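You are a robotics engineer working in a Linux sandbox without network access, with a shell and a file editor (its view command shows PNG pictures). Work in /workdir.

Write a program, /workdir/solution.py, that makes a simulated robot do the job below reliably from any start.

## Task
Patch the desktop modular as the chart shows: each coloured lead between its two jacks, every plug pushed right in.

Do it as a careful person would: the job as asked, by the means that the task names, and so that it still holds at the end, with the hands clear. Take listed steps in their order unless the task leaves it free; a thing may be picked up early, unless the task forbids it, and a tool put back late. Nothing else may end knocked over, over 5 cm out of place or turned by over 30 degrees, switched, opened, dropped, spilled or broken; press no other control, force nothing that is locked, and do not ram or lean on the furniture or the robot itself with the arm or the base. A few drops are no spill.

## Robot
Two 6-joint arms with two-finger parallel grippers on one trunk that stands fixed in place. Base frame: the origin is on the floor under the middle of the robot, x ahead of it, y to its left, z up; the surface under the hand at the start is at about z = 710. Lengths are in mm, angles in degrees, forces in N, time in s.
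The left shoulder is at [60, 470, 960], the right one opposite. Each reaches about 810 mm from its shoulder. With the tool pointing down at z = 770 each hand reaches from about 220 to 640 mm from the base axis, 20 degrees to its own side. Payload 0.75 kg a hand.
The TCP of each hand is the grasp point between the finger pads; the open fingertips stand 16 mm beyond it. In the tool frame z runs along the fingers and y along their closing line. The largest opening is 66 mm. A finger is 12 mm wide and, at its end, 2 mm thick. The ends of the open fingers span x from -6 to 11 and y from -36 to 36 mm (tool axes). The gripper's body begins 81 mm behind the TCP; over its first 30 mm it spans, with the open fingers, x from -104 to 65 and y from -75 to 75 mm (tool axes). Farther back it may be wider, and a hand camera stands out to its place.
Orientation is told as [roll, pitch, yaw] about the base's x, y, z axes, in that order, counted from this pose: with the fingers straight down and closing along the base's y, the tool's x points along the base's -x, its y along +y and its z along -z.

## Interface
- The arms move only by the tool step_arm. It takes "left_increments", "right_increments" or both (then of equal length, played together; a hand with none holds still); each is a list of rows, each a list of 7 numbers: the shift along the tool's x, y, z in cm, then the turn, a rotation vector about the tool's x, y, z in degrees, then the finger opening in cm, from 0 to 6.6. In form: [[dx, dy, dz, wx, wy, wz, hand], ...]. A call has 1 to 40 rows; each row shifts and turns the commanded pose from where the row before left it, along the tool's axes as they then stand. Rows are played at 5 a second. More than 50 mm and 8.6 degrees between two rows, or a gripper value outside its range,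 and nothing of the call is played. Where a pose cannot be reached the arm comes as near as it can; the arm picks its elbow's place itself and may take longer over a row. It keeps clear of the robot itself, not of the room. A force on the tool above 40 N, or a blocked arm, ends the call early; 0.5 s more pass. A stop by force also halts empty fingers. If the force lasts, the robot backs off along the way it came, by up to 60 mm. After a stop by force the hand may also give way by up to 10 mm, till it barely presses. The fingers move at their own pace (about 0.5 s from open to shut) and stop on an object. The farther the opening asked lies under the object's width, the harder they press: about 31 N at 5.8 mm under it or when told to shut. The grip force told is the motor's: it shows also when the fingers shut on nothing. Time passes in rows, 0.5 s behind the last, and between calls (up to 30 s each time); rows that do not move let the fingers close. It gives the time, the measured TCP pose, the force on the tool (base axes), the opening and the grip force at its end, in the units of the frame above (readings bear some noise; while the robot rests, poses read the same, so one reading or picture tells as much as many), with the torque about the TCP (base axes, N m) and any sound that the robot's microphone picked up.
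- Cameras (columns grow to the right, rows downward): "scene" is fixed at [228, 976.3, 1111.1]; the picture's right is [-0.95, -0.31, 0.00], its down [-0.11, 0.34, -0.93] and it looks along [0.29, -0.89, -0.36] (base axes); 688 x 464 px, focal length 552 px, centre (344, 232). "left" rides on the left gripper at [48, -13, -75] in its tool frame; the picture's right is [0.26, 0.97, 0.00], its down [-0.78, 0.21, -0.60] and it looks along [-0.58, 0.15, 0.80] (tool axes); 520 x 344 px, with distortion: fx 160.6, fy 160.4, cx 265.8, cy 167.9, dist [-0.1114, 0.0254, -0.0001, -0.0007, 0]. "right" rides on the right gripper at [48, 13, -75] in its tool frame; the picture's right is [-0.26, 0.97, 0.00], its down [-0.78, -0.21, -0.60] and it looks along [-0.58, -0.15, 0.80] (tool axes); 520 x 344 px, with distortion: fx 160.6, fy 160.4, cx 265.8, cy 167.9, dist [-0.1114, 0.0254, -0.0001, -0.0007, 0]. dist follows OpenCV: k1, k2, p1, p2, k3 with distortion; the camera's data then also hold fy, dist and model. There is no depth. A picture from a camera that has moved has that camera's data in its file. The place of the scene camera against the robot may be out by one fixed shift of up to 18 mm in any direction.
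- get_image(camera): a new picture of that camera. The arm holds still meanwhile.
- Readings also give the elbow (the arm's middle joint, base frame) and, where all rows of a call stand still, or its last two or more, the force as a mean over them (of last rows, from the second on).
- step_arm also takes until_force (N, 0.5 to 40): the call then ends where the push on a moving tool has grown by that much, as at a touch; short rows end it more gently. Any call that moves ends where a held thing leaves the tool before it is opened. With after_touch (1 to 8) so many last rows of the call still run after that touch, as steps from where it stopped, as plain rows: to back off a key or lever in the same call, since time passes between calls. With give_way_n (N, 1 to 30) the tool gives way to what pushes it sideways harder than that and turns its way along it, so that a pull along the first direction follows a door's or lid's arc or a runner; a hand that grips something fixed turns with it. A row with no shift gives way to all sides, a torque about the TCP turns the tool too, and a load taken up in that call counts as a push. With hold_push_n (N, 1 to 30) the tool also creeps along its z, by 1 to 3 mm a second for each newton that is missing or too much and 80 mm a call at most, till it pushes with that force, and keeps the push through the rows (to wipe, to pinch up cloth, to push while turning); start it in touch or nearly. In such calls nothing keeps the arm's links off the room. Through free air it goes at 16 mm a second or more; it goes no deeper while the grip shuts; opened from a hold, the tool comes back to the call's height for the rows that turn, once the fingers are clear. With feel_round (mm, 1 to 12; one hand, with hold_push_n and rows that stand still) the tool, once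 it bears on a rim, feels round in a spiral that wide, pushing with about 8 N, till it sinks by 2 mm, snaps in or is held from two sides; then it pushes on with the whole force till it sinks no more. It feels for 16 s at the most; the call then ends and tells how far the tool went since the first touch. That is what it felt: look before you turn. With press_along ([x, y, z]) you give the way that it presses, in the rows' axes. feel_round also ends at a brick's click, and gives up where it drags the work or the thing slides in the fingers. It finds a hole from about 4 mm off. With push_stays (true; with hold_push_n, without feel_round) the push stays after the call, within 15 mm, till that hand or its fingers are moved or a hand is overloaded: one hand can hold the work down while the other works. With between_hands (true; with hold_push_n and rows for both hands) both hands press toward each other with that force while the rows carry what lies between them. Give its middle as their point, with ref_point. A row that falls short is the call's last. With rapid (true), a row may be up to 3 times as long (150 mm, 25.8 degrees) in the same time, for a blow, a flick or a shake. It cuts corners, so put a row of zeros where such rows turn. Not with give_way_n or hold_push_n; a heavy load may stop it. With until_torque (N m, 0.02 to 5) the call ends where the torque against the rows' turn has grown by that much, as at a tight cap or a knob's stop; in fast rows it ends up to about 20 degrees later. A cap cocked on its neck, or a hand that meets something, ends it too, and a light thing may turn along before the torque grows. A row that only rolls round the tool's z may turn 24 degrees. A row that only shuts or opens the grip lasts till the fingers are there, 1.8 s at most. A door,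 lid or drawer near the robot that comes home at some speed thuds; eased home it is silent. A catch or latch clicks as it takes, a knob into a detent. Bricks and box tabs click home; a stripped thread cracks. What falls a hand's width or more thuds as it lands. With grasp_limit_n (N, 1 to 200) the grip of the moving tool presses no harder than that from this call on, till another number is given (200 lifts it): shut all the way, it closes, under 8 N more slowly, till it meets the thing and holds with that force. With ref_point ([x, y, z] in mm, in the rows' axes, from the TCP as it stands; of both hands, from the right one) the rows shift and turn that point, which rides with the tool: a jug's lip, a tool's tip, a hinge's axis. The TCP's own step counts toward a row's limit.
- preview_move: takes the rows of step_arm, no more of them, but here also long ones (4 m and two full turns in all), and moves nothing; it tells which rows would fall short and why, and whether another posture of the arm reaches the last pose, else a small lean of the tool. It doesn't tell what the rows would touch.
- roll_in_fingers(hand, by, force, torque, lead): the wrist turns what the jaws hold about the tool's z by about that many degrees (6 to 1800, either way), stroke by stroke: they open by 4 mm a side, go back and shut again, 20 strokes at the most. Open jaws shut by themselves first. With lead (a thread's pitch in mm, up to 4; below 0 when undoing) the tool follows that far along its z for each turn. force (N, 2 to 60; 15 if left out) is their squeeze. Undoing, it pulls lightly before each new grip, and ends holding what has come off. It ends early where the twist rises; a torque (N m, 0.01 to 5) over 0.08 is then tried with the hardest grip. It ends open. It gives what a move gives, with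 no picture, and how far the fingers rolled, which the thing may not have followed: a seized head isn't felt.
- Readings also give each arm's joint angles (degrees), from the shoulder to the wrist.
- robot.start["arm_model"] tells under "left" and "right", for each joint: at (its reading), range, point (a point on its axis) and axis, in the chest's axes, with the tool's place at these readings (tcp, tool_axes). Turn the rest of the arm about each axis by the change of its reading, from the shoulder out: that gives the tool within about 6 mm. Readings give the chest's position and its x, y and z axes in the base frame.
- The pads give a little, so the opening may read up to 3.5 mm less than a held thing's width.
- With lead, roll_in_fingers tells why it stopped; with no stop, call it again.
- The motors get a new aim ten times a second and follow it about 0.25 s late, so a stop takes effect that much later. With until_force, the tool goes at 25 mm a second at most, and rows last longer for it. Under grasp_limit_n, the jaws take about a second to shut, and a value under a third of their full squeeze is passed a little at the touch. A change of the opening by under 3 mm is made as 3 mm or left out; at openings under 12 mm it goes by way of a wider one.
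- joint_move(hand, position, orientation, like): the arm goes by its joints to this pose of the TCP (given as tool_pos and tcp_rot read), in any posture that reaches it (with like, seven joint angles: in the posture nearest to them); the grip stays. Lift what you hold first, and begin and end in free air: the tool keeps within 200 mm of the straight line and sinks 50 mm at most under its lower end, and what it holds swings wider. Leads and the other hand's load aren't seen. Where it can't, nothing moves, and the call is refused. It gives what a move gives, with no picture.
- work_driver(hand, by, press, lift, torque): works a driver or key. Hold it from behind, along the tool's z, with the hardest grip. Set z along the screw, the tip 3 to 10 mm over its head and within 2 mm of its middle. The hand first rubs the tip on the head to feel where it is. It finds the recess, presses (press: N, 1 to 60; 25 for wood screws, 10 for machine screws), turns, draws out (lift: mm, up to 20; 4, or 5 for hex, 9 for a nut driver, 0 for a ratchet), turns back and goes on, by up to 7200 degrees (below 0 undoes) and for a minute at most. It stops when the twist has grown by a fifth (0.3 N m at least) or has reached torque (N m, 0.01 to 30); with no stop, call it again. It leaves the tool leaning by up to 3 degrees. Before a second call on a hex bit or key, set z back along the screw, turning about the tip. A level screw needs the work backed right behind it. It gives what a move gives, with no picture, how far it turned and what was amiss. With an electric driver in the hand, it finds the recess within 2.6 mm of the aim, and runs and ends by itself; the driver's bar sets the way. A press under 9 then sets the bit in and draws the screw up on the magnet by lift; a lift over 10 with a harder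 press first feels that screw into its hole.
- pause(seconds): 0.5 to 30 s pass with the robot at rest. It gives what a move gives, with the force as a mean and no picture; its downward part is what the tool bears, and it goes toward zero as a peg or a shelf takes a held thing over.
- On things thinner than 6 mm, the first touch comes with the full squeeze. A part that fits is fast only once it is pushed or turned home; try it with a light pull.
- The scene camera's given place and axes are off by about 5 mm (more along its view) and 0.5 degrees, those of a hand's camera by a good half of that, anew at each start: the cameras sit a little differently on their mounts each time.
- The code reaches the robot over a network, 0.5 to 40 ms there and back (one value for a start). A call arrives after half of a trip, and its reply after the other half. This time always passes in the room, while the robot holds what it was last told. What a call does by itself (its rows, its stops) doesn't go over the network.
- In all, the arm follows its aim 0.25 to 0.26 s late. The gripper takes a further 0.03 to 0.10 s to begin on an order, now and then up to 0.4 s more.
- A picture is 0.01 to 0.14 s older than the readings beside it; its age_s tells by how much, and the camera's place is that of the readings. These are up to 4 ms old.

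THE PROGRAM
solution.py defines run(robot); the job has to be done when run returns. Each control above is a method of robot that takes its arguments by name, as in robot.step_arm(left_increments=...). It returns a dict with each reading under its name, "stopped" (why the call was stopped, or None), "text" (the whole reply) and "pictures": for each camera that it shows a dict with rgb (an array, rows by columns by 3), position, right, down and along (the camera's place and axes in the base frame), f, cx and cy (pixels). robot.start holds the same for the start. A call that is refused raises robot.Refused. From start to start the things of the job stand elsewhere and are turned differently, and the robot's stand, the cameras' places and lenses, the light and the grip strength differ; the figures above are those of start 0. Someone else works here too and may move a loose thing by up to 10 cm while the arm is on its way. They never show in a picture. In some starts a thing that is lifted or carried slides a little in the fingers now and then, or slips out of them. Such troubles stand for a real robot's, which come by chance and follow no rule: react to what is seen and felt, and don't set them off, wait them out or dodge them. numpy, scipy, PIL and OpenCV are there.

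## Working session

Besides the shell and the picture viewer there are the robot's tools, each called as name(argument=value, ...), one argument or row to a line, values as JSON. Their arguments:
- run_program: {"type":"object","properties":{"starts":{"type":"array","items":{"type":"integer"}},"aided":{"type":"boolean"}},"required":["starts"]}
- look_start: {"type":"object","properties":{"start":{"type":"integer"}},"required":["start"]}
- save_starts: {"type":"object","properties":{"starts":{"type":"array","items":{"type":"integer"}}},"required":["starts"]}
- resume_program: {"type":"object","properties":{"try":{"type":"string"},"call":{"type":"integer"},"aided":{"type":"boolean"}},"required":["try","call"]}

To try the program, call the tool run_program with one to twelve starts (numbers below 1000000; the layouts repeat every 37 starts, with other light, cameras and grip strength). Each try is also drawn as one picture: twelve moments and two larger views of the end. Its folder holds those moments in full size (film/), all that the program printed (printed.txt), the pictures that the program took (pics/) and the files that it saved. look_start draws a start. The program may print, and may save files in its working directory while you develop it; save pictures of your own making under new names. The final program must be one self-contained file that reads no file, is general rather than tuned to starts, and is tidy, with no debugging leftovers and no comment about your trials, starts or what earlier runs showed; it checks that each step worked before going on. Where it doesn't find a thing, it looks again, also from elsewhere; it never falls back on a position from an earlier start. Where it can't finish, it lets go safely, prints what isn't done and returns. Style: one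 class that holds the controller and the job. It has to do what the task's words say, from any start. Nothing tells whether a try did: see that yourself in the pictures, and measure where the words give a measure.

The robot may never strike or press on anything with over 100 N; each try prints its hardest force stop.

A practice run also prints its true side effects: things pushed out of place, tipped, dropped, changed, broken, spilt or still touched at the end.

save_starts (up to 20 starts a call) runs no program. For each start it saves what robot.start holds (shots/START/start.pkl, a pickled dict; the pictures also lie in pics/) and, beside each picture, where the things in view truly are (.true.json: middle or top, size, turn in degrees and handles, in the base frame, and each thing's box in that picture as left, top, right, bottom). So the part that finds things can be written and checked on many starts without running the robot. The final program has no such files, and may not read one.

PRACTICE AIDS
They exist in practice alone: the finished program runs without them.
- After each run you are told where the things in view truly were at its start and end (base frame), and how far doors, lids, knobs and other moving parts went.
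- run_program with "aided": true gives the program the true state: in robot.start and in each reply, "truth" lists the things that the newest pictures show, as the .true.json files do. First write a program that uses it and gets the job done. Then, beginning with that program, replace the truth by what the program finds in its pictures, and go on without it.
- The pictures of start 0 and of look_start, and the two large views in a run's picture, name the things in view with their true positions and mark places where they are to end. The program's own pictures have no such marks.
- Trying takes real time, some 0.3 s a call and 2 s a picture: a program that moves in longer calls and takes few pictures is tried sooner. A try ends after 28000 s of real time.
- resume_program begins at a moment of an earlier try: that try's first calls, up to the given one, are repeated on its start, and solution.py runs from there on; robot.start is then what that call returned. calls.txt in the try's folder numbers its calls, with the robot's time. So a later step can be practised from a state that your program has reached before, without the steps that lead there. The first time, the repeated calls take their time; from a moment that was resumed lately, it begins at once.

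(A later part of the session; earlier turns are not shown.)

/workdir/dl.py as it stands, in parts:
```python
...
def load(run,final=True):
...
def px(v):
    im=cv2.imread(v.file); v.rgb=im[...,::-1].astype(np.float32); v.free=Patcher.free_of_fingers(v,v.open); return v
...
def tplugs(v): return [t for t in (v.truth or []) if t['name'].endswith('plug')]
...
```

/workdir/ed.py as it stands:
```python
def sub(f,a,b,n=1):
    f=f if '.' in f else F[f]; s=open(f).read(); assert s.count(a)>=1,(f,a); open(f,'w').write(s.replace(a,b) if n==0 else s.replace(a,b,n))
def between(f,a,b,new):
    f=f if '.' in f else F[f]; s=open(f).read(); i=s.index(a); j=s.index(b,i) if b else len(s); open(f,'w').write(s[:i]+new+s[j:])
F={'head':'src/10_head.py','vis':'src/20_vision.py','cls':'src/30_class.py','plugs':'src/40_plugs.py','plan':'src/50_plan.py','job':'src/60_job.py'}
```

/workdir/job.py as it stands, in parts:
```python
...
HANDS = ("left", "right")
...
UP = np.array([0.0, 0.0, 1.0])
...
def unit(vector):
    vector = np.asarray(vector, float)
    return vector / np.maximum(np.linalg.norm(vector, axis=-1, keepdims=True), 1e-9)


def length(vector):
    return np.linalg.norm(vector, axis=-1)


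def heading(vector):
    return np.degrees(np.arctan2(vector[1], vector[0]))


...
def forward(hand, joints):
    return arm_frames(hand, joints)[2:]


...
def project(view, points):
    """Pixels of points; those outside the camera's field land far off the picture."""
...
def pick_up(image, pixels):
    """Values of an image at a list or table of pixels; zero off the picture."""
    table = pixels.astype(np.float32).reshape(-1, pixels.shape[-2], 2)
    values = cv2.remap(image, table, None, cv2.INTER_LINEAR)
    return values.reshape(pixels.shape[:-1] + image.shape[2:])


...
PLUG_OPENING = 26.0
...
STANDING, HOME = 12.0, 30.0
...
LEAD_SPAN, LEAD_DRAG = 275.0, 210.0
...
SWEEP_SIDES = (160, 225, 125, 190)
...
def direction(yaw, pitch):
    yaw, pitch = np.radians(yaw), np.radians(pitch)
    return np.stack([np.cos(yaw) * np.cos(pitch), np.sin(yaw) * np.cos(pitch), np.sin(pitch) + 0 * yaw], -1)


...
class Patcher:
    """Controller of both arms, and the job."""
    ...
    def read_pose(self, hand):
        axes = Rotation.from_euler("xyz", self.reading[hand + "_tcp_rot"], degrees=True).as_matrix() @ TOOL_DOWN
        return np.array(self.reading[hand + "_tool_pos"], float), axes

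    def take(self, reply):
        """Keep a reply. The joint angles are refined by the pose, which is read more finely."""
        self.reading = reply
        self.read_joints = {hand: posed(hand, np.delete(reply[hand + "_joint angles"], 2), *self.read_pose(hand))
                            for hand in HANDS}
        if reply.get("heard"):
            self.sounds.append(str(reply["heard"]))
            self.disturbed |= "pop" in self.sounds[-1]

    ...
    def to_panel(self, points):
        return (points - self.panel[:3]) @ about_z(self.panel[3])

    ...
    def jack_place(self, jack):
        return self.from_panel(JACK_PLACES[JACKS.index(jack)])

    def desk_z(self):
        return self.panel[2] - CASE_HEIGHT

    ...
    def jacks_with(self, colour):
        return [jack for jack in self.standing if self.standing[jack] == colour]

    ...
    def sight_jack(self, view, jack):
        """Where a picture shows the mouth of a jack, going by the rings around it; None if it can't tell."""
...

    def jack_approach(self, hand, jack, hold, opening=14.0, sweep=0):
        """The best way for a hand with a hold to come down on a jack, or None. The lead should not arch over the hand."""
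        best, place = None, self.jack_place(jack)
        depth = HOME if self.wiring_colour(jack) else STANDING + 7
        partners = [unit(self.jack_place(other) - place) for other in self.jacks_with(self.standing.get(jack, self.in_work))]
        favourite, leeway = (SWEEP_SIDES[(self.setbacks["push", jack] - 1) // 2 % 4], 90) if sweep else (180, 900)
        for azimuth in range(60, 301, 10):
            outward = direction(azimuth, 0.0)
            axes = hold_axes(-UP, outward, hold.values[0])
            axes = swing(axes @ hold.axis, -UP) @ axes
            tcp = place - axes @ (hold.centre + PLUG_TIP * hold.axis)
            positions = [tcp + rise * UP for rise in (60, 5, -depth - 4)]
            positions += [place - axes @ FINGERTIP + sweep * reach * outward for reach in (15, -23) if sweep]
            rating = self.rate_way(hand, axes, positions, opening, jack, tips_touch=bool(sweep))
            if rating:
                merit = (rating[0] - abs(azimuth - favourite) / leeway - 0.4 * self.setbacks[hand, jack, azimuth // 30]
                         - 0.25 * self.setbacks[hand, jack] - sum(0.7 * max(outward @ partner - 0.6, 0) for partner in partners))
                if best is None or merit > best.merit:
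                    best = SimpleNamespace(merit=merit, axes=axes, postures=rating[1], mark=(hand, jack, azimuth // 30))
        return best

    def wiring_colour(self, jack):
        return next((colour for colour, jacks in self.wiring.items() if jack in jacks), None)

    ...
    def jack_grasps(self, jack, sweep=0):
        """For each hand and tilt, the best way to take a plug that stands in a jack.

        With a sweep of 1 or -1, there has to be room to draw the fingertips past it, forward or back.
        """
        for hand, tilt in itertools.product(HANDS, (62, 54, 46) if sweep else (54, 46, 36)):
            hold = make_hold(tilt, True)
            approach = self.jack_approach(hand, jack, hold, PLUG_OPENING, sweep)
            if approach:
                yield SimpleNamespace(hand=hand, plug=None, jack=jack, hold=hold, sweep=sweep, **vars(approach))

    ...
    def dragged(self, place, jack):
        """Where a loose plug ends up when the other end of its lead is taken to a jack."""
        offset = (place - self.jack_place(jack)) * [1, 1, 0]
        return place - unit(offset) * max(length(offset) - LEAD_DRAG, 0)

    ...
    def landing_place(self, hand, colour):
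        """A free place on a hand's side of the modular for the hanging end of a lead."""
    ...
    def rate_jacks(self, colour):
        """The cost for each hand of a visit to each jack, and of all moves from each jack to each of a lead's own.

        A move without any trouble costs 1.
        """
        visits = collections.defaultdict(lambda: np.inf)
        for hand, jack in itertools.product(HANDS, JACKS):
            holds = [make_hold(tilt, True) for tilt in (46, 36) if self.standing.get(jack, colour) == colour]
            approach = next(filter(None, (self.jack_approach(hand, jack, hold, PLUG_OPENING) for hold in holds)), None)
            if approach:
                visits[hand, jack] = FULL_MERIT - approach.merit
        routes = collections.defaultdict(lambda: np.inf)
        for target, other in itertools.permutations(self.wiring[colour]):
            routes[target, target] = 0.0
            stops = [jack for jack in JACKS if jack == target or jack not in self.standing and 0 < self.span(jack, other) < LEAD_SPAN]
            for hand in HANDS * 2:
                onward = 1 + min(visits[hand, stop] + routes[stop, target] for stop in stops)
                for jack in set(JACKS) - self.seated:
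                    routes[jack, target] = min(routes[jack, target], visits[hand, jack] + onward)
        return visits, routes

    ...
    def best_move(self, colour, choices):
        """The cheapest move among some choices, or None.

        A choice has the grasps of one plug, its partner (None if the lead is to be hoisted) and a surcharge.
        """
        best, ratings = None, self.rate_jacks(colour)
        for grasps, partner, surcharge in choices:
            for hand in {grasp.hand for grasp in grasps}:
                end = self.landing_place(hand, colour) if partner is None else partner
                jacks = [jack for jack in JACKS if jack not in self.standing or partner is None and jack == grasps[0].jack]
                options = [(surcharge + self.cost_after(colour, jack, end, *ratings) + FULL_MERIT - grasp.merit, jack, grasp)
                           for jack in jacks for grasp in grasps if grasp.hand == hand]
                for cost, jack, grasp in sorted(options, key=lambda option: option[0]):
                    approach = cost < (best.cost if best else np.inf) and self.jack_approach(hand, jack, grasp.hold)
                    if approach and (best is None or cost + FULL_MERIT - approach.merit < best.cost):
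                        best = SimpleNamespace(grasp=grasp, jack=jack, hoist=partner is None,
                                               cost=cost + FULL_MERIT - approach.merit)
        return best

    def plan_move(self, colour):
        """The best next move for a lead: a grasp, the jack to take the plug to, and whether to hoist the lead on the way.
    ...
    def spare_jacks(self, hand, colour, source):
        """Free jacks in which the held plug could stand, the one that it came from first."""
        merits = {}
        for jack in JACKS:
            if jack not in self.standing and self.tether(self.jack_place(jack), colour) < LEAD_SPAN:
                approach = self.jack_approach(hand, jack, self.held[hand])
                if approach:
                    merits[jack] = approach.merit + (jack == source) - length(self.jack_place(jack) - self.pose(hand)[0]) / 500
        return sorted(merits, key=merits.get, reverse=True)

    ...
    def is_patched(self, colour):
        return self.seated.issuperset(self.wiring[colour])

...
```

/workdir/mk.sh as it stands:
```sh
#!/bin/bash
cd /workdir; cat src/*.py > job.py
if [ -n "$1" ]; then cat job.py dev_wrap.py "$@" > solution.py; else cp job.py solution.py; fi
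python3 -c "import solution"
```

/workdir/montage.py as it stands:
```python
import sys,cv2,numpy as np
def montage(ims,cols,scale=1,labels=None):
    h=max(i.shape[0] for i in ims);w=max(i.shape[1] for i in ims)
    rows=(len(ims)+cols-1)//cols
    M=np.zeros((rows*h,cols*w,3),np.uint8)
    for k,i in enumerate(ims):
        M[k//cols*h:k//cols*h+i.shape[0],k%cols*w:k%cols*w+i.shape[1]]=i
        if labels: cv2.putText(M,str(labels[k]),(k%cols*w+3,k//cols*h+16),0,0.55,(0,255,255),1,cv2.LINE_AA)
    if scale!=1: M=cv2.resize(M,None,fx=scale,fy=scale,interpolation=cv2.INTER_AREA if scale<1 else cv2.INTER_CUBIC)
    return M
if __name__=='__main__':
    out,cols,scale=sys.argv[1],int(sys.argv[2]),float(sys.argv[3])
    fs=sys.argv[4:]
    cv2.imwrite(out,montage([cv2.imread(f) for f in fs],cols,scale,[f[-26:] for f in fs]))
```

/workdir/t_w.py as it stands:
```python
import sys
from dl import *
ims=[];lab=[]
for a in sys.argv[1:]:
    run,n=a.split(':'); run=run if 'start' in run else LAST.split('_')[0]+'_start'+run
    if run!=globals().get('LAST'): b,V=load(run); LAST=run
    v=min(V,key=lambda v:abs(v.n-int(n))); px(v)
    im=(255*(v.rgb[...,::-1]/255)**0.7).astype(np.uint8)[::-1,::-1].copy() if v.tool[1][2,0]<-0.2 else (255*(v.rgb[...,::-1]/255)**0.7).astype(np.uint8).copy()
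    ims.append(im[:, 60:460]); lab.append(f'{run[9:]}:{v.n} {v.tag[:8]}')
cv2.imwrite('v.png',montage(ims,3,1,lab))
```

```bash
cd /workdir && python3 t_land.py runs/034_start* | sed 's/(0, \(.\))/\1/; s/ > />/' | awk '{$3=""; print}' | paste -d'|' - - 
```

```text
0 61  g x140 [-37,14]y-15>[-59,-21]y70 t33|0 63  g* x100 [-6,25]y-18>[62,2]y60 t33
0 72  o x20 [-6,16]y-8>[-7,-9]y76 REH|0 74  o* x80 [102,-10]y-13>[94,-15]y50 REH
0 81  b x40 [-43,-23]y-5>[41,-112]y83 REH|0 81  b x60 [-48,-3]y-5>[-60,-33]y76 t40
0 81  b x40 [-33,-6]y-3>[-50,-25]y70 REH|0 81  b* x40 [37,8]y-4>[-2,-22]y67 REH
0 81  o x80 [-55,-3]y-5>[-50,-17]y50 t33|0 81  b x60 [-49,49]y-8>[111,97]y76 REH
0 81  o* x60 [-122,220]y52>[-130,-2]y-76 REH|0 81  b x80 [-12,-5]y-2>[79,421]y-80 REH
0 81  b* x100 [92,59]y-10>[105,37]y39 t45|0 81  g x80 [-43,43]y-11>[-63,-3]y81 REH
0 81  o* x89 [54,60]y-3>[-9,-16]y82 REH|0 82  o x40 [-17,12]y-16>[-26,-16]y77 REH
0 82  o x60 [-49,20]y-16>[-49,0]y80 REH|0 82  b* x140 [67,-25]y-14>[36,-53]y36 t33
0 82  g x80 [-14,-67]y1>[-6,-133]y-62 REH|0 82  o x200 [-12,0]y-19>[4,-51]y42 REH
0 82  b x40 [-38,10]y-12>[-39,-14]y82 REH|0 82  o x80 [-6,3]y3>[-23,-21]y-74 REH
0 82  b x80 [-49,-13]y-3>[-47,-27]y48 t33|0 82  o* x40 [34,33]y3>[25,10]y51 t33
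0 82  b x100 [-38,-19]y-3>[-88,102]y57 REH|0 82  o x20 [-34,2]y-15>[-32,-22]y-87 REH
0 82  o* x20 [57,122]y10>[-33,-4]y-87 t25|0 82  g x57 [-32,-11]y-2>[-30,-27]y51 t33
0 83  o* x80 [96,15]y9>[97,10]y49 t40|0 90  b* x40 [-3,21]y-8>[-18,-24]y70 REH
0 91  b* x40 [-9,3]y2>[-4,-11]y46 t33|0 91  o x60 [-8,20]y-13>[-8,20]y-12 t45
0 91  b* x40 [-19,7]y-9>[-29,-26]y72 REH|0 91  r x160 ->- REH
0 91  b x80 [-63,-6]y-7>[-2,-94]y-44 REH|0 91  o* x60 [17,125]y12>[-49,15]y80 t25
0 91  b x140 [-5,-17]y-9>[-36,-40]y62 REH|0 91  o* x80 [77,-51]y-18>[62,-62]y51 t25
0 91  o x100 [-26,14]y-15>[-96,-5]y72 t25|0 91  o* x20 [80,46]y-6>[-4,-24]y80 REH
0 91  o x89 [-24,11]y-16>[-27,-21]y-90 REH|0 91  o* x89 [78,47]y-6>[9,-13]y74 t25
0 92  o* x40 [44,18]y-17>[22,7]y37 t33|0 92  o* x20 [-24,30]y-14>[-15,10]y82 t25
0 92  o x40 [-21,-5]y-12>[-24,-25]y79 REH|0 92  b x20 [-52,-18]y-8>[-47,-36]y66 t33
0 93  b* x60 [112,-22]y36>[122,-32]y24 t40|0 94  b* x40 [-29,40]y-13>[-26,12]y83 t33
0 101  r* x160 ->- t45|0 101  g* x80 [118,27]y16>[119,2]y39 t40
0 101  o* x80 [98,13]y-3>[103,11]y45 REH|0 101  g x100 [-52,-35]y-9>[74,-256]y-70 REH
0 111  r* x120 ->- t40|0 120  b* x40 [45,15]y-15>[-22,-4]y74 t25
0 121  b x80 [-10,-16]y-5>[107,-93]y-10 t45|0 177  p x160 [-29,-21]y-3>[-32,-26]y42 t33
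0 177  p x220 [-2,-9]y-2>[-14,-34]y36 t33|0 178  g x120 [-43,-32]y-8>[-39,-50]y34 t33
0 179  p x180 [-18,-35]y-20>[-22,-50]y17 t45|0 179  y x120 [-6,15]y-4>[19,22]y62 t33
0 188  r x120 ->- t33|1 121  p* x120 [81,-65]y-38>[69,-57]y29 t33
1 169  y* x100 [15,-50]y-20>[15,-51]y1 t45|1 177  y x140 [-36,-23]y-4>[-35,-39]y22 t33
1 177  y x80 [-7,-3]y-56>[-7,-3]y-54 t45|1 177  y x20 [-33,16]y-20>[-50,0]y61 t33
1 177  p x60 [-50,-10]y-4>[-52,-28]y43 t40|1 178  p x40 [-8,-20]y-6>[-38,-35]y40 t40
1 178  y x40 [-7,-41]y-3>[-4,-41]y35 t33|1 178  y x40 [-16,-26]y-7>[-30,-50]y43 t40
1 178  p* x100 [59,-14]y23>[59,-14]y24 t45|1 178  y x80 [-25,-46]y-11>[-19,-60]y27 t33
1 178  p x60 [-38,-56]y-18>[-36,-67]y43 t33|1 178  p x40 [1,-21]y-6>[-7,-7]y52 t33
1 178  y x140 [-13,-20]y-4>[-24,4]y23 t45|1 178  y x100 [6,-128]y-25>[14,-134]y-10 REH
1 178  y x20 [-6,-20]y-74>[-8,-36]y32 t33|1 178  y x89 [-8,-28]y-4>[-18,-51]y41 t40
1 179  p x120 [-54,-12]y-1>[-69,-41]y75 REH|1 179  y x20 [-19,-16]y40>[-30,-6]y19 t45
1 179  p x40 [0,-6]y-18>[-2,-8]y-23 t45|1 179  p x-3 [32,-12]y17>[-6,-42]y78 t33
1 186  p x100 [34,-126]y2>[39,-138]y-2 REH|1 187  p x60 [-28,-27]y-5>[-28,-28]y36 t33
1 188  p* x120 [83,14]y-33>[97,-53]y77 REH|1 208  y* x100 [64,-60]y-18>[62,-65]y10 t45
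1 219  p* x120 [3,13]y-38>[-58,-13]y89 t25|2 120  r* x80 ->- t40
2 121  r x60 ->- t45|2 122  r x60 ->- t33
2 130  r* x80 ->- t45|2 176  g* x80 [-7,79]y5>[-46,21]y56 t33
2 177  g x60 [-78,10]y-28>[-193,-131]y-84 REH|2 177  g x40 [-7,-18]y-7>[12,-35]y22 t40
2 177  r x100 ->- t45|2 178  o x40 [-16,-9]y-4>[-33,-29]y48 t33
2 178  r x40 ->- t45|2 178  g x60 [22,21]y2>[-111,-39]y77 REH
2 178  g x80 [-26,-6]y-22>[-52,-23]y50 t33|2 178  g x40 [-40,-8]y-2>[-39,-24]y54 t33
2 178  r x57 ->- t45|2 187  r x80 ->- t33
2 187  r x40 ->- t45|2 188  g* x60 [-27,77]y79>[-2,-19]y-57 t33
2 188  r x80 ->- t33|2 188  r x80 ->- t33
2 189  g* x60 [79,37]y-11>[66,19]y45 t45|2 206  r x120 ->[-50,-9]y42 t33
2 215  b* x60 [23,-12]y-9>[-7,-38]y49 t33|2 217  r* x100 ->- t45
(1, 0)  112 g x40 [-30,6]y-17>[-39,-14]y58 t25|None -1  r* x100 ->[-99,-18]y-13 REH
```

```bash
cd /workdir && nproc && cat > t_f.py <<'EOF'
import sys
from dl import *
# RUN:hand:lo:hi -> calls: tcp in panel frame, heading/pitch, force, opening
for a in sys.argv[1:]:
    run,h,lo,hi=a.split(':'); run=run if 'start' in run else LAST.split('_')[0]+'_start'+run; LAST=run; b,V=load(run); h={'l':'left','r':'right'}[h]; print('==',a)
    st=b.log['states']; b.panel=st[max(k for k in st if k<=int(lo))]['panel']; out=[]
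    for c in b.calls:
        if int(lo)<=c[0]<=int(hi) and (len(c)<4 or c[3][0]==h):
            b.reading=r=c[2]; p,A=b.read_pose(h); q=np.delete(r[h+'_joint angles'],2)+b.errors[h][:6]; p,A=forward(h,q)
            out.append(f"{c[0]}{'!' if r['stopped'] else ' '}{b.to_panel(p).round().astype(int).tolist()} h{heading(A[:,2]):.0f} p{np.degrees(np.arcsin(A[2,2])):.0f} r{np.degrees(np.arcsin(A[2,1])):.0f} F{np.round(r[h+'_ft_force']).astype(int).tolist()} o{r[h+'_opening']:.0f}".replace(', ',','))
    print(' | '.join(out))
EOF
python3 t_f.py 034_start145:l:944:966 133:r:1290:1316 123:l:1196:1215; python3 t_w.py 034_start145:940 145:971 145:989 133:1283 133:1320 123:1200
```

```text
2
== 034_start145:l:944:966
952![-159,413,249] h83 p-90 r0 F[0,1,0] o26 | 956![-159,413,249] h83 p-90 r0 F[0,0,0] o26 | 959![-159,413,249] h83 p-90 r0 F[0,0,0] o26 | 964![-159,413,249] h83 p-90 r0 F[-1,1,0] o26
== 133:r:1290:1316
1290 [40,-34,47] h70 p-54 r0 F[-6,-4,12] o12 | 1291 [39,-34,46] h70 p-54 r-0 F[-4,-3,12] o12 | 1292 [40,-34,45] h70 p-54 r-0 F[-11,-10,20] o12 | 1293 [40,-34,46] h71 p-54 r-0 F[-2,-2,21] o12 | 1294 [39,-35,41] h70 p-54 r-1 F[3,1,20] o12 | 1295 [39,-35,40] h70 p-54 r-1 F[-5,-6,26] o12 | 1296 [39,-34,38] h71 p-54 r-0 F[3,3,26] o12 | 1297 [40,-35,37] h70 p-54 r-1 F[-2,-2,31] o12 | 1298 [39,-34,36] h70 p-54 r-1 F[6,6,0] o12 | 1299 [39,-34,36] h70 p-54 r-1 F[6,5,0] o12 | 1300 [39,-35,37] h70 p-54 r-1 F[7,5,-2] o26 | 1301![29,-42,37] h72 p-55 r-1 F[-1,1,-4] o27 | 1302 [30,-42,37] h71 p-55 r-2 F[-3,0,-5] o27 | 1303![29,-43,36] h71 p-55 r-3 F[1,2,-5] o27 | 1304 [28,-43,36] h71 p-55 r-3 F[-2,-1,-5] o26 | 1305 [31,-41,36] h71 p-55 r-3 F[-4,-2,0] o26 | 1306![30,-43,37] h71 p-55 r-3 F[-2,1,-1] o27 | 1307![32,-42,38] h71 p-54 r-3 F[5,5,-4] o24 | 1308 [31,-40,35] h71 p-55 r-3 F[-5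,-5,3] o27 | 1309![30,-43,36] h70 p-55 r-3 F[0,1,-3] o25 | 1310 [30,-42,36] h70 p-55 r-4 F[2,3,-6] o25 | 1311 [32,-41,35] h70 p-55 r-4 F[-6,-4,3] o24
== 123:l:1196:1215
1203 [39,-30,119] h-101 p-54 r-0 F[-12,8,2] o26 | 1204 [40,-8,67] h-100 p-55 r-1 F[1,0,4] o26 | 1205 [40,-7,65] h-99 p-55 r-1 F[8,-5,-6] o26 | 1206 [43,-6,70] h-98 p-54 r-0 F[14,-7,-6] o26 | 1208 [41,-4,123] h-100 p-55 r-1 F[0,0,-5] o26 | 1209 [17,64,171] h-88 p-67 r-18 F[13,-8,-4] o26 | 1210 [6,102,181] h-76 p-73 r-16 F[12,-6,-1] o26 | 1212 [38,-26,122] h-101 p-54 r-1 F[-13,7,2] o26 | 1213 [42,-3,71] h-99 p-55 r-0 F[2,-1,3] o26 | 1214 [45,-4,71] h-98 p-54 r-0 F[-12,7,4] o26
```

View /workdir/v.png

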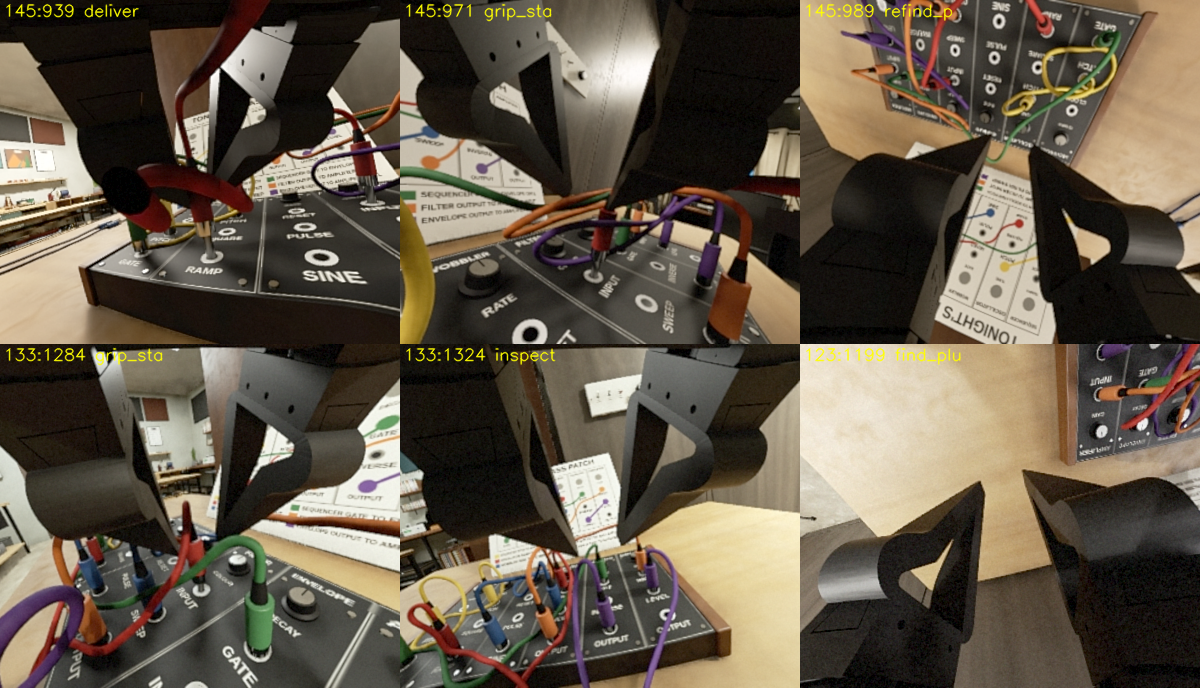

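```bash
cd /workdir && python3 t_f.py 034_start145:r:910:966 123:l:1062:1090 123:l:1218:1236; sed -n '/^1062/,/^1090/p' runs/034_start123/log.txt | cut -c1-400 | grep -a "slide\|STOP"
```

```text
== 034_start145:r:910:966
910 [-68,-152,73] h-7 p-36 r1 F[3,3,3] o26 | 912 [-65,-151,55] h-8 p-36 r-0 F[-3,-7,4] o26 | 913 [-50,-152,52] h-9 p-36 r0 F[-4,-8,5] o26 | 914 [-50,-154,51] h-10 p-36 r0 F[4,9,-7] o26 | 915 [-50,-154,52] h-10 p-36 r0 F[5,8,-1] o12 | 916 [-50,-154,55] h-10 p-36 r0 F[0,1,-8] o12 | 917 [-50,-154,58] h-10 p-36 r1 F[4,9,-8] o12 | 918 [-50,-154,63] h-10 p-36 r1 F[5,8,-7] o12 | 919 [-51,-155,117] h-10 p-36 r1 F[1,1,-7] o12 | 920 [-84,-94,157] h5 p-39 r2 F[-2,-9,1] o12 | 921 [-87,-15,153] h18 p-40 r1 F[-2,-11,0] o12 | 922 [-51,59,152] h27 p-37 r1 F[-4,-14,1] o12 | 923 [-36,81,119] h29 p-37 r-1 F[-5,-15,3] o12 | 924 [-38,79,82] h29 p-36 r-0 F[2,0,4] o12 | 925 [-39,83,85] h30 p-36 r0 F[-4,-16,5] o12 | 926 [-35,81,84] h29 p-36 r0 F[2,0,-1] o12 | 927 [-37,81,119] h29 p-36 r-0 F[4,4,-6] o12 | 928 [-50,130,167] h50 p-34 r-0 F[-6,-10,2] o12 | 930 [-56,90,120] h31 p-37 r0 F[-5,-13,2] o12 | 931 [-54,88,82] h31 p-36 r1 F[0,2,4] o12 | 932 [-50,87,84] h31 p-36 r1 F[-1,-3,-5] o12 | 934 [-49,87,68] h31 p-36 r0 F[-5,-12,4] o12 | 935 [-51,88,59] h30 p-37 r0 F[-5,-10,5] o12 | 936 [-51,88,56] h30 p-37 r0 F[-4,-10,5] o12 | 937 [-52,89,53] h30 p-37 r-0 F[-4,-10,7] o12 | 938 [-51,89,51] h30 p-36 r0 F[-4,-5,8] o12 | 940 [-50,89,51] h30 p-37 r-0 F[-8,-15,11] o12 | 941 [-50,89,49] h30 p-37 r-0 F[2,2,7] o12 | 942 [-51,89,46] h30 p-37 r-0 F[-3,-8,9] o12 | 943 [-51,89,46] h30 p-36 r-0 F[-7,-8,15] o12 | 944 [-51,88,40] h30 p-37 r-0 F[1,1,9] o12 | 945 [-51,88,40] h30 p-37 r-0 F[2,8,-2] o12 | 946 [-51,89,41] h30 p-37 r-0 F[1,-2,3] o12 | 947 [-51,89,40] h30 p-37 r0 F[-2,2,4] o12 | 948 [-51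,89,41] h30 p-37 r0 F[-2,-5,3] o12 | 949 [-50,88,41] h30 p-37 r0 F[1,4,-2] o12 | 950 [-51,89,41] h30 p-36 r0 F[2,4,-1] o26 | 951 [-65,69,103] h29 p-37 r0 F[7,7,-11] o26 | 952![-55,28,99] h32 p-38 r2 F[-4,-7,0] o26 | 953 [-57,29,99] h32 p-38 r3 F[0,0,-1] o26 | 954 [-71,70,103] h30 p-37 r0 F[-5,-12,3] o26 | 955 [-61,67,104] h29 p-37 r51 F[-3,-13,3] o26 | 956![-73,36,108] h27 p-39 r48 F[-2,-7,0] o26 | 957 [-72,37,109] h28 p-39 r48 F[3,7,-2] o26 | 958 [-59,67,106] h28 p-37 r51 F[-4,-13,4] o26 | 959![-62,36,106] h31 p-39 r48 F[-2,-5,-1] o26 | 960 [-62,36,106] h31 p-39 r48 F[1,0,-2] o26 | 961 [-59,67,108] h28 p-37 r51 F[-4,-13,4] o26 | 962 [-40,54,100] h25 p-37 r25 F[1,-9,0] o25 | 963 [-62,67,107] h28 p-37 r50 F[2,4,-4] o26 | 964![-51,57,132] h28 p-36 r52 F[0,-2,-1] o26 | 965 [-51,57,132] h28 p-36 r52 F[0,-2,-1] o26 | 966 [-61,67,107] h28 p-37 r51 F[-4,-12,4] o26
== 123:l:1062:1090
1068 [-46,-149,127] h-40 p-54 r-0 F[-6,11,2] o26 | 1069 [-57,-137,76] h-40 p-54 r0 F[2,-2,5] o26 | 1070 [-60,-138,73] h-40 p-54 r0 F[1,0,5] o26 | 1071 [-62,-137,71] h-40 p-54 r0 F[3,-2,3] o26 | 1073 [-60,-140,50] h-40 p-55 r1 F[-5,11,3] o26 | 1074 [-47,-150,46] h-40 p-54 r0 F[-6,11,5] o26 | 1075 [-46,-151,46] h-40 p-54 r0 F[-7,12,4] o26 | 1076 [-46,-152,46] h-40 p-54 r-0 F[-4,6,5] o12 | 1077 [-47,-151,46] h-40 p-54 r-0 F[1,-1,-10] o12 | 1078 [-47,-151,46] h-40 p-54 r-0 F[2,-4,-12] o12 | 1079 [-48,-153,48] h-40 p-54 r-0 F[4,-8,-12] o12 | 1080 [-47,-153,50] h-40 p-54 r-0 F[0,-1,-17] o12 | 1081 [-47,-153,50] h-41 p-54 r-0 F[8,-12,-18] o12 | 1082 [-46,-154,52] h-40 p-54 r-0 F[8,-16,-18] o12 | 1083 [-47,-154,51] h-40 p-54 r-0 F[10,-17,-24] o12 | 1084 [-43,-156,56] h-41 p-53 r0 F[9,-16,-23] o12 | 1085 [-43,-158,59] h-41 p-53 r0 F[11,-19,-30] o12 | 1086![-41,-159,62] h-41 p-53 r1 F[0,0,-1] o12 | 1087 [-41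,-159,62] h-41 p-53 r1 F[-4,8,-1] o12 | 1088 [-42,-159,62] h-41 p-53 r1 F[-5,7,1] o12 | 1089 [-41,-160,63] h-42 p-53 r0 F[-4,7,0] o26 | 1090 [-57,-150,140] h-42 p-52 r0 F[0,1,-7] o26
== 123:l:1218:1236
1218 [44,-25,47] h-100 p-54 r0 F[-12,8,3] o26 | 1219 [43,-26,47] h-100 p-54 r-0 F[-8,6,2] o12 | 1220 [43,-25,47] h-100 p-54 r-0 F[16,-9,-10] o12 | 1221 [43,-25,47] h-100 p-54 r0 F[-3,3,-10] o12 | 1222 [43,-28,55] h-100 p-54 r0 F[5,-1,-8] o12 | 1223 [45,-27,64] h-99 p-54 r1 F[3,-2,-7] o12 | 1224 [35,-34,105] h-102 p-55 r-0 F[3,-8,-14] o12 | 1225![27,-31,99] h-104 p-56 r-2 F[-7,4,-2] o12 | 1226 [27,-32,99] h-104 p-56 r-2 F[7,-6,-2] o12 | 1227 [32,-35,102] h-103 p-55 r-1 F[-11,7,1] o12 | 1228![22,-38,106] h-103 p-55 r-1 F[1,-2,-2] o12 | 1229 [22,-38,106] h-103 p-55 r-1 F[8,-6,-2] o12 | 1230 [30,-34,100] h-103 p-56 r-1 F[-12,8,0] o12 | 1231![18,-38,106] h-104 p-56 r-1 F[-2,0,-2] o12 | 1232 [17,-39,106] h-104 p-56 r-1 F[6,-4,-3] o12 | 1233 [30,-32,100] h-103 p-56 r-1 F[-13,8,1] o12 | 1234![19,-38,105] h-105 p-56 r-1 F[-5,3,0] o12 | 1235 [19,-38,105] h-105 p-56 r-1 F[7,-4,-3] o12 | 1236 [28,-31,99] h-103 p-56 r-1 F[-11,7,1] o12
1086    STOP step_arm 'stopped in row 1 (left hand): the force on the tool passed its limit at 40 N (the readings are from after the stop); the commanded pose is now the measured one'
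1087  slide 4 17:-1(-0.4,-0.4) 17:-6(-0.3,-0.6) 16~-9(-0.1,-1.3) 14~-12(0.5,-1.2) 14:-13(0.5,-1.0) 12~-19(1.6,-1.7) 12:-21(1.5,-1.8) 7~-27(5.8,-1.8) 5:-30(6.8,-2.2) 1:-30(8.8,-3.6)
```

```bash
cd /workdir && cp -r src src_ctx11 && python3 - <<'EOF'
from ed import *
between('plan', '    def jack_approach(', '        for azimuth in range(60, 301, 10):', '''    def jack_approach(self, hand, jack, hold, ends, opening=14.0, sweep=0):
        """The best way for a hand with a hold to come down on a jack, or None.

        The lead should not arch over the hand on its way to where its other end may be.
        """
        best, place = None, self.jack_place(jack)
        depth = HOME if self.wiring_colour(jack) else STANDING + 7
        arches = [(end - place) * [1, 1, 0] for end in ends]
        favourite, leeway = (SWEEP_SIDES[(self.setbacks["push", jack] - 1) // 2 % 4], 90) if sweep else (180, 900)
''')
sub('plan', '''                merit = (rating[0] - abs(azimuth - favourite) / leeway - 0.4 * self.setbacks[hand, jack, azimuth // 30]
                         - 0.25 * self.setbacks[hand, jack] - sum(0.7 * max(outward @ partner - 0.6, 0) for partner in partners))
''', '''                hooking = sum(np.clip((outward @ unit(arch) - 0.2) / 0.6, 0, 1) * min(length(arch) / 190, 1) ** 2 for arch in arches)
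                merit = (rating[0] - abs(azimuth - favourite) / leeway - 0.4 * self.setbacks[hand, jack, azimuth // 30]
                         - 0.25 * self.setbacks[hand, jack] - 0.8 * hooking)
''')
sub('plan', '''    def wiring_colour(self, jack):''', '''    def other_ends(self, colour, jack=None):
        """Where a lead's other end is, as far as that is known, when one end is in a jack or in a hand."""
        return [self.jack_place(other) for other in self.jacks_with(colour) if other != jack] or self.last_seen.get(colour, [])[:1]

    def wiring_colour(self, jack):''')
sub('plan', 'approach = self.jack_approach(hand, jack, hold, PLUG_OPENING, sweep)', 'approach = self.jack_approach(hand, jack, hold, self.other_ends(self.standing[jack], jack), PLUG_OPENING, sweep)')
sub('plan', 'self.jack_approach(hand, jack, hold, PLUG_OPENING) for hold in holds', 'self.jack_approach(hand, jack, hold, [], PLUG_OPENING) for hold in holds')
sub('plan', '''                end = self.landing_place(hand, colour) if partner is None else partner
''', '''                end = self.landing_place(hand, colour) if partner is None else partner
                ends = [self.jack_place(end) if isinstance(end, tuple) else end]
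''')
sub('plan', 'self.jack_approach(hand, jack, grasp.hold)', 'self.jack_approach(hand, jack, grasp.hold, ends)')
sub('plan', 'approach = self.jack_approach(hand, jack, self.held[hand])', 'approach = self.jack_approach(hand, jack, self.held[hand], self.other_ends(colour))')
sub('job', 'approach = self.jack_approach(hand, jack, self.held[hand])', 'approach = self.jack_approach(hand, jack, self.held[hand], self.other_ends(self.in_work))')
EOF
./mk.sh && cat > t_ord.py <<'EOF'
from dl import *
import time,job,copy,functools
class R: start={**{h+k:v for h in HANDS for k,v in (('_tool_pos',[400,0,900]),('_tcp_rot',[0,0,0]),('_joint angles',[30,18,0,85,0,78,30]))}}
W={'yellow':[(0,1),(1,0)],'green':[(0,2),(4,0)],'red':[(1,2),(3,0)],'blue':[(2,2),(3,1)],'orange':[(3,2),(5,0)],'purple':[(4,2),(5,1)]}
N={c[0].upper():c for c in W}; job.HOIST_COST=-5
PAN={'a':[463,8,744,0],'b':[424,-114,744,0],'c':[376,-51,744,3],'d':[458,110,744,-1],'e':[491,17,744,-3],'f':[412,6,744,-7]}
@functools.lru_cache(None)
def lead(p,done,c):
    b=Patcher(R); b.panel=np.array(PAN[p],float); b.chart=(max(b.panel[0]+190,620),b.panel[1],0); b.wiring=W
    for d in done:
        for j in W[N[d]]: b.standing[j]=N[d]; b.seated.add(j); b.depths[j]=30
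    c=N[c]; s=1 if c in('yellow','orange','blue') else -1
    P=[SimpleNamespace(centre=np.array([580,b.panel[1]+s*y,b.desk_z()+7]),axis=direction(0.,0.),colour=c) for y in (340,380)]
    b.find_plugs=lambda c,thorough:P; b.last_seen={c:[q.centre for q in P]}; t=''; cost=0
    for k in range(10):
        if b.is_patched(c): break
        b.in_work=c; m=b.plan_move(c)
        if not m or not m.jack: t+=' FAIL'; cost+=20; break
        g,j=m.grasp,m.jack
        if g.jack==j and not m.hoist:
            b.seated.add(j); b.depths[j]=30; b.setbacks['push',j]=1; sw=[max([x.merit for x in b.jack_grasps(j,w)],default=-3) for w in (1,-1)]
            cost+=1.6-g.merit+0.1*(3.2-sum(sw)); t+=f' p{j[0]}{j[1]}{g.hand[0]}{heading(-g.axes[:,2])%360:.0f}({g.merit:.1f})'; continue
        b.setbacks['hoist',c]+=bool(g.jack) and m.hoist
        if g.jack: del b.standing[g.jack]
        else: P[:]=[q for q in P if q is not g.plug]
        for q in P:
            if m.hoist: q.centre,q.axis=b.landing_place(g.hand,c),direction(0.,0.)
            o=(q.centre-b.jack_place(j))*[1,1,0]
            if length(o)>LEAD_DRAG+15: q.centre=b.dragged(q.centre,j)
            q.axis=direction(0.6*heading(o),0.)
        b.last_seen[c]=[q.centre for q in P]
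        a=b.jack_approach(g.hand,j,g.hold,b.other_ends(c)); cost+=1+(1.6-g.merit)*bool(g.jack)+1.6-a.merit
        t+=f' {g.hand[0]}{"H" if m.hoist else ""}>{j[0]}{j[1]}@{heading(-a.axes[:,2])%360:.0f}({a.merit:.1f})'
        b.standing[j]=c; b.depths[j]=15
    return cost,t
if __name__=='__main__':
    V='-v' in sys.argv
    for o in [a for a in sys.argv[2:] if a!='-v']:
        tot=[]
        for p in sys.argv[1]:
            r=[lead(p,''.join(sorted(o[:i])),o[i]) for i in range(6)]; tot.append([x[0] for x in r])
            if V: print(p,' | '.join(o[i]+r[i][1] for i in range(6)))
        print(o,np.round(np.sum(tot,1),1),'mean',np.round(np.mean(tot,0),1),round(np.sum(tot)/len(tot),1),flush=True)
EOF
time python3 t_ord.py a YPGORB YBROGP -v
```

```text
a Y lH>01@180(1.6) l>10@190(1.5) p01l180(1.6) p10l190(1.5) | P rH>51@180(1.6) r>42@180(1.6) p51r190(1.5) p42r180(1.6) | G rH>52@180(1.6) r>40@280(1.2) r>21@200(1.5) l>02@180(1.6) p40r250(1.3) p02l180(1.6) | O lH>00@80(0.7) l>32@170(1.6) l>22@180(1.6) r>50@270(1.4) p32r180(1.6) p50r280(1.4) | R rH>52@180(1.6) r>30@190(0.4) r>12@210(1.3) p30r190(0.8) p12l180(1.6) | B lH>00@80(0.7) l>22@180(1.6) l>31@110(0.4) p22l180(1.6) p31r260(0.8)
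YPGORB [28.6] mean [2.5 2.4 5.3 6.  5.9 6.5] 28.6
a Y lH>01@180(1.6) l>10@190(1.5) p01l180(1.6) p10l190(1.5) | B lH>02@180(1.6) l>22@180(1.6) l>31@180(1.0) p22l180(1.6) p31r200(1.5) | R rH>52@180(1.6) r>30@260(0.9) r>12@210(1.3) p30r270(1.2) p12l180(1.6) | O lH>02@180(1.6) l>32@170(1.6) l>42@150(1.4) r>50@250(1.5) p32r180(1.6) p50r250(1.5) | G rH>52@180(1.6) r>40@180(0.8) l>02@180(1.6) p40r190(1.5) p02l180(1.6) | P rH>51@180(1.6) r>42@180(1.6) p51r190(1.5) p42r180(1.6)
YBROGP [23.9] mean [2.5 4.  4.9 4.9 5.1 2.5] 23.9
real	0m48.420s
user	0m47.899s
sys	0m0.664s
```

```bash
cd /workdir && (python3 t_ord.py abde YPGORB YBROGP YRBOGP YPBROG YPRBOG > a.txt &  python3 t_ord.py abde RBOGYP BROGYP YRGBOP YBRGOP > b.txt; wait) ; cat a.txt b.txt
```

```text
YPGORB [28.6 27.2 28.7 30.1] mean [2.6 2.4 5.1 6.1 5.8 6.6] 28.7
YBROGP [23.9 21.9 23.4 25.3] mean [2.6 3.8 5.1 4.8 4.9 2.5] 23.6
YRBOGP [23.3 21.5 22.6 24.4] mean [2.6 4.4 3.9 4.8 4.9 2.5] 23.0
YPBROG [26.8 22.5 26.6 27.9] mean [2.6 2.4 4.  5.5 5.6 5.8] 25.9
YPRBOG [25.9 22.7 25.3 27.2] mean [2.6 2.4 4.8 4.1 5.6 5.8] 25.3
RBOGYP [25.1 23.9 24.  27. ] mean [4.4 3.7 4.8 4.9 4.7 2.5] 25.0
BROGYP [25.6 24.  24.9 27.8] mean [3.6 5.1 4.8 4.9 4.7 2.5] 25.5
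YRGBOP [24.4 25.  24.3 25.1] mean [2.6 4.4 4.3 4.9 6.  2.5] 24.7
YBRGOP [24.4 23.4 24.2 25.4] mean [2.6 3.8 5.1 4.4 6.  2.5] 24.4
```

```bash
cd /workdir && python3 t_w.py 034_start126:1445 126:1461 126:1493 126:1503 126:1279 123:1171; python3 t_f.py 034_start126:r:1466:1470 126:r:1498:1512 126:l:1262:1278
```

```text
== 034_start126:r:1466:1470
1466 [-49,-154,54] h-10 p-36 r-0 F[1,6,-10] o12 | 1467 [-49,-153,58] h-10 p-36 r-0 F[1,7,-8] o12 | 1468 [-48,-152,64] h-9 p-36 r0 F[2,6,-7] o12 | 1469 [-49,-153,122] h-9 p-36 r1 F[0,2,-6] o12 | 1470 [-81,-95,153] h5 p-38 r2 F[1,-8,1] o12
== 126:r:1498:1512
1498 [-49,-160,50] h30 p-36 r-0 F[-1,-3,-6] o26 | 1499 [-49,-160,49] h30 p-36 r-0 F[-3,-5,5] o26 | 1500 [-48,-159,49] h30 p-36 r-0 F[-5,-4,4] o13 | 1501 [-49,-160,51] h30 p-37 r0 F[6,7,-12] o12 | 1502 [-50,-160,51] h30 p-37 r-0 F[3,4,-9] o12 | 1503 [-50,-159,51] h30 p-37 r0 F[-2,-2,-8] o12 | 1504 [-44,-153,65] h31 p-34 r0 F[-2,-1,-5] o12 | 1505 [-46,-153,117] h31 p-35 r0 F[0,-2,-8] o12 | 1506 [-84,-90,153] h34 p-32 r-2 F[-2,-8,1] o12 | 1507 [-91,-13,150] h32 p-34 r-4 F[0,-9,2] o12 | 1508 [-56,61,147] h30 p-35 r-1 F[-3,-12,1] o12 | 1509 [-42,83,113] h28 p-38 r-1 F[-4,-15,3] o12 | 1510 [-43,81,75] h29 p-36 r-0 F[1,0,4] o12 | 1511 [-43,82,76] h30 p-36 r-0 F[1,-2,-6] o12 | 1512 [-43,84,80] h30 p-36 r0 F[2,2,-5] o12
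== 126:l:1262:1278
1262 [-2,-22,56] h-80 p-32 r0 F[-4,2,6] o12 | 1263 [-2,-22,54] h-80 p-32 r0 F[3,-4,4] o12 | 1264 [-3,-23,52] h-80 p-32 r0 F[-8,8,7] o12 | 1265 [-2,-22,52] h-80 p-32 r0 F[8,-10,3] o12 | 1266 [-2,-22,48] h-80 p-32 r0 F[-1,-3,9] o12 | 1267 [-1,-22,48] h-80 p-32 r-1 F[-12,10,6] o12 | 1268 [-2,-22,48] h-80 p-32 r1 F[3,1,4] o12 | 1269 [-2,-22,48] h-80 p-32 r0 F[2,-3,2] o12 | 1270 [-2,-22,48] h-80 p-32 r0 F[4,-1,-2] o12 | 1271 [-3,-22,48] h-80 p-32 r0 F[0,0,-1] o26 | 1272 [-5,6,118] h-80 p-32 r0 F[9,-8,-7] o26 | 1273 [12,76,154] h-83 p-31 r3 F[9,-10,-10] o26 | 1274 [-7,113,142] h-96 p-36 r2 F[-17,-14,-12] o26 | 1275 [-5,5,125] h-80 p-31 r1 F[-7,7,3] o26 | 1276 [-3,4,121] h-79 p-31 r-56 F[-2,2,2] o26 | 1277 [-11,46,207] h-75 p-27 r-57 F[9,-8,-6] o26 | 1278 [-16,63,234] h-73 p-25 r-58 F[8,-7,-4] o26
```

View /workdir/v.png

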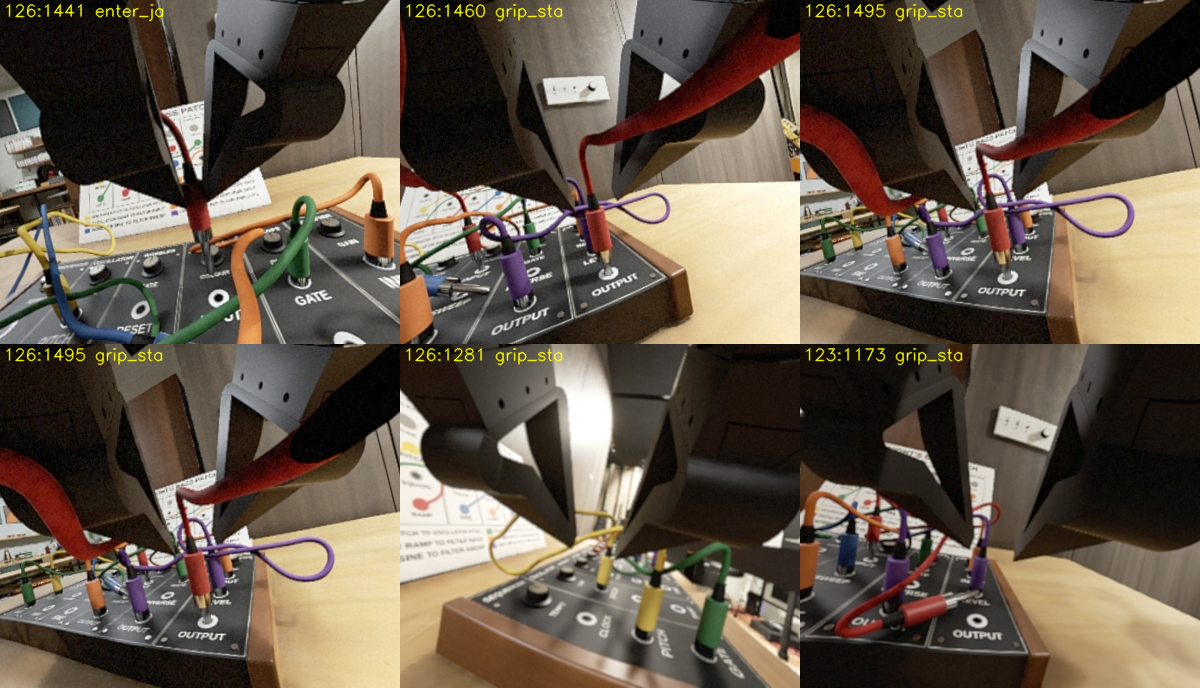

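```bash
cd /workdir && sed -n '/def look_down/,/def find_plugs/p' src/40_plugs.py; sed -n '/def refind_panel/,/^$/p' src/30_class.py
```

```text
    def look_down(self, spot, height, aside=0.0, spin=0.0):
        """A picture of a spot on the desk, taken by the hand on its side."""
        hand = "left" if spot[1] > 0 else "right"
        target = np.array([spot[0], spot[1], self.desk_z()])
        return self.look(hand, target + [-30, aside * SIDE[hand], height], target, spin * SIDE[hand], margin=35)

    def note_leads(self, view):
        """Remember where a picture shows the leads that have not been seen yet."""
        for colour in self.wiring:
            if colour not in self.last_seen:
                plugs = self.loose_plugs(view, colour)[:2]
                self.last_seen.update({colour: [plug.centre for plug in plugs]} if plugs else {})

    def survey(self):
        """Look over the desk on both sides of the modular until every lead has been seen."""
        for x, y in ((520, 330), (640, 430), (430, 430)):
            for side in (-1, 1):
                view = len(self.last_seen) < len(self.wiring) and self.look_down((x, self.panel[1] + y * side), 280)
                if view:
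                    self.note_leads(view)

    def search(self, colour, thorough):
        """Yield the loose plugs of a colour that each of ever more pictures shows, likely places first.

        Short of a thorough search, it looks only near where they were, and not among the cables on the panel.
        """
        hints = self.last_seen.get(colour, [])
        anchors = hints or [self.jack_place(jack) for jack in self.jacks_with(colour)]
        spots = [(x, self.panel[1] + y * side, spin) for side in (1, -1) for x, y, spin in
                 ((620, 290, 0), (600, 480, 0), (480, 300, 0), (460, 480, 0), (340, 320, -90), (720, 380, 0),
                  (560, 100, 0), (400, 100, 0), (310, 100, -90))[:9 if thorough else 5]]
        spots.sort(key=lambda spot: min((length(anchor[:2] - spot[:2]) for anchor in anchors), default=0))
        for x, y, spin in [(*hint[:2], 0) for hint in hints[:1]] + spots[:None if thorough else 2]:
            view = self.look_down((x, y), 260, spin=spin)
            plugs = [plug for plug in (self.loose_plugs(view, colour) if view else ())
                     if self.support_z(plug.middle) < self.panel[2] or thorough and plug.score > 1.1]
            if plugs:
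                yield view, plugs

    def find_plugs(self, colour, thorough):
    def refind_panel(self, hand):
        """Find the modular anew, by its dark top and then by its rings, in case it has been moved."""
        for y in (60, -20, 140):
            target = self.panel[:3] + [10, y * SIDE[hand], 0]
            view = self.look(hand, target + [-50, 50 * SIDE[hand], 250], target)
            if view and self.fit_panel(view):
                return True
        return False
```

```bash
cd /workdir && grep -c "heard" runs/034_start*/log.txt | tr '\n' ' '; grep -h "heard" runs/034_start*/log.txt | sed 's/^[0-9]* *//' | sort | uniq -c; sed -n '/^508 ====/,/^527 ====/p' runs/034_start112/log.txt | grep "slide\|heard" | cut -c1-300; cat > t_z.py <<'EOF'
import sys
from dl import *
# RUN:n:JK -> zoom on the foot of a standing plug
ims=[];lab=[]
for a in sys.argv[1:]:
    run,n,j=a.split(':'); run=run if 'start' in run else LAST.split('_')[0]+'_start'+run
    if run!=globals().get('LAST'): b,V=load(run); LAST=run; ST=b.log['states']
    v=min((v for v in V if v.n>=int(n)),key=lambda v:v.n); px(v); b.panel=ST[min([k for k in ST if k>=v.n] or [max(ST)])]['panel']; J=(int(j[0]),int(j[1]))
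    m=b.sight_jack(v,J); P=(b.jack_place(J) if m is None else m)+[0,0,8]
    z=unit(P-v.position); x=unit(np.cross(z,UP)); y=np.cross(z,x); s=np.linspace(-25,25,240)
    g=P+s[None,:,None]*x+s[:,None,None]*y
    im=pick_up(v.rgb,project(v,g))[...,::-1]; ims.append((255*(np.clip(im,0,255)/255)**0.65).astype(np.uint8).copy())
    T=[t['centre'][2] for t in tplugs(v) if length((np.array(t['centre'])-b.jack_place(J))[:2])<30]
    lab.append(f'{run[9:]}:{v.n} {j} z{T[0] if T else 0:.0f} d{length(P-v.position):.0f}')
cv2.imwrite('v.png',montage(ims,5,1,lab))
EOF
python3 t_z.py 034_start145:1229:31 145:1320:02 120:167:10 122:1180:30 112:510:32 112:152:10 112:275:51 112:876:02 130:900:32 115:1310:31
```

```text
runs/034_start112/log.txt:12 runs/034_start115/log.txt:13 runs/034_start117/log.txt:12 runs/034_start119/log.txt:12 runs/034_start120/log.txt:12 runs/034_start122/log.txt:12 runs/034_start123/log.txt:12 runs/034_start125/log.txt:11 runs/034_start126/log.txt:11 runs/034_start130/log.txt:13 runs/034_start133/log.txt:12 runs/034_start145/log.txt:12     140 heard snap
      3 heard thud
      1 heard thud, thud
523    heard snap
523  slide 37 21:1(-0.1,-0.2) 21:6(-0.1,-0.2) 21~8(-0.4,-0.1) 22~11(0.4,-0.2) 24~13(0.3,-0.0) 25:13(0.7,-0.2) 31~18(-0.0,0.5) SNAP
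```

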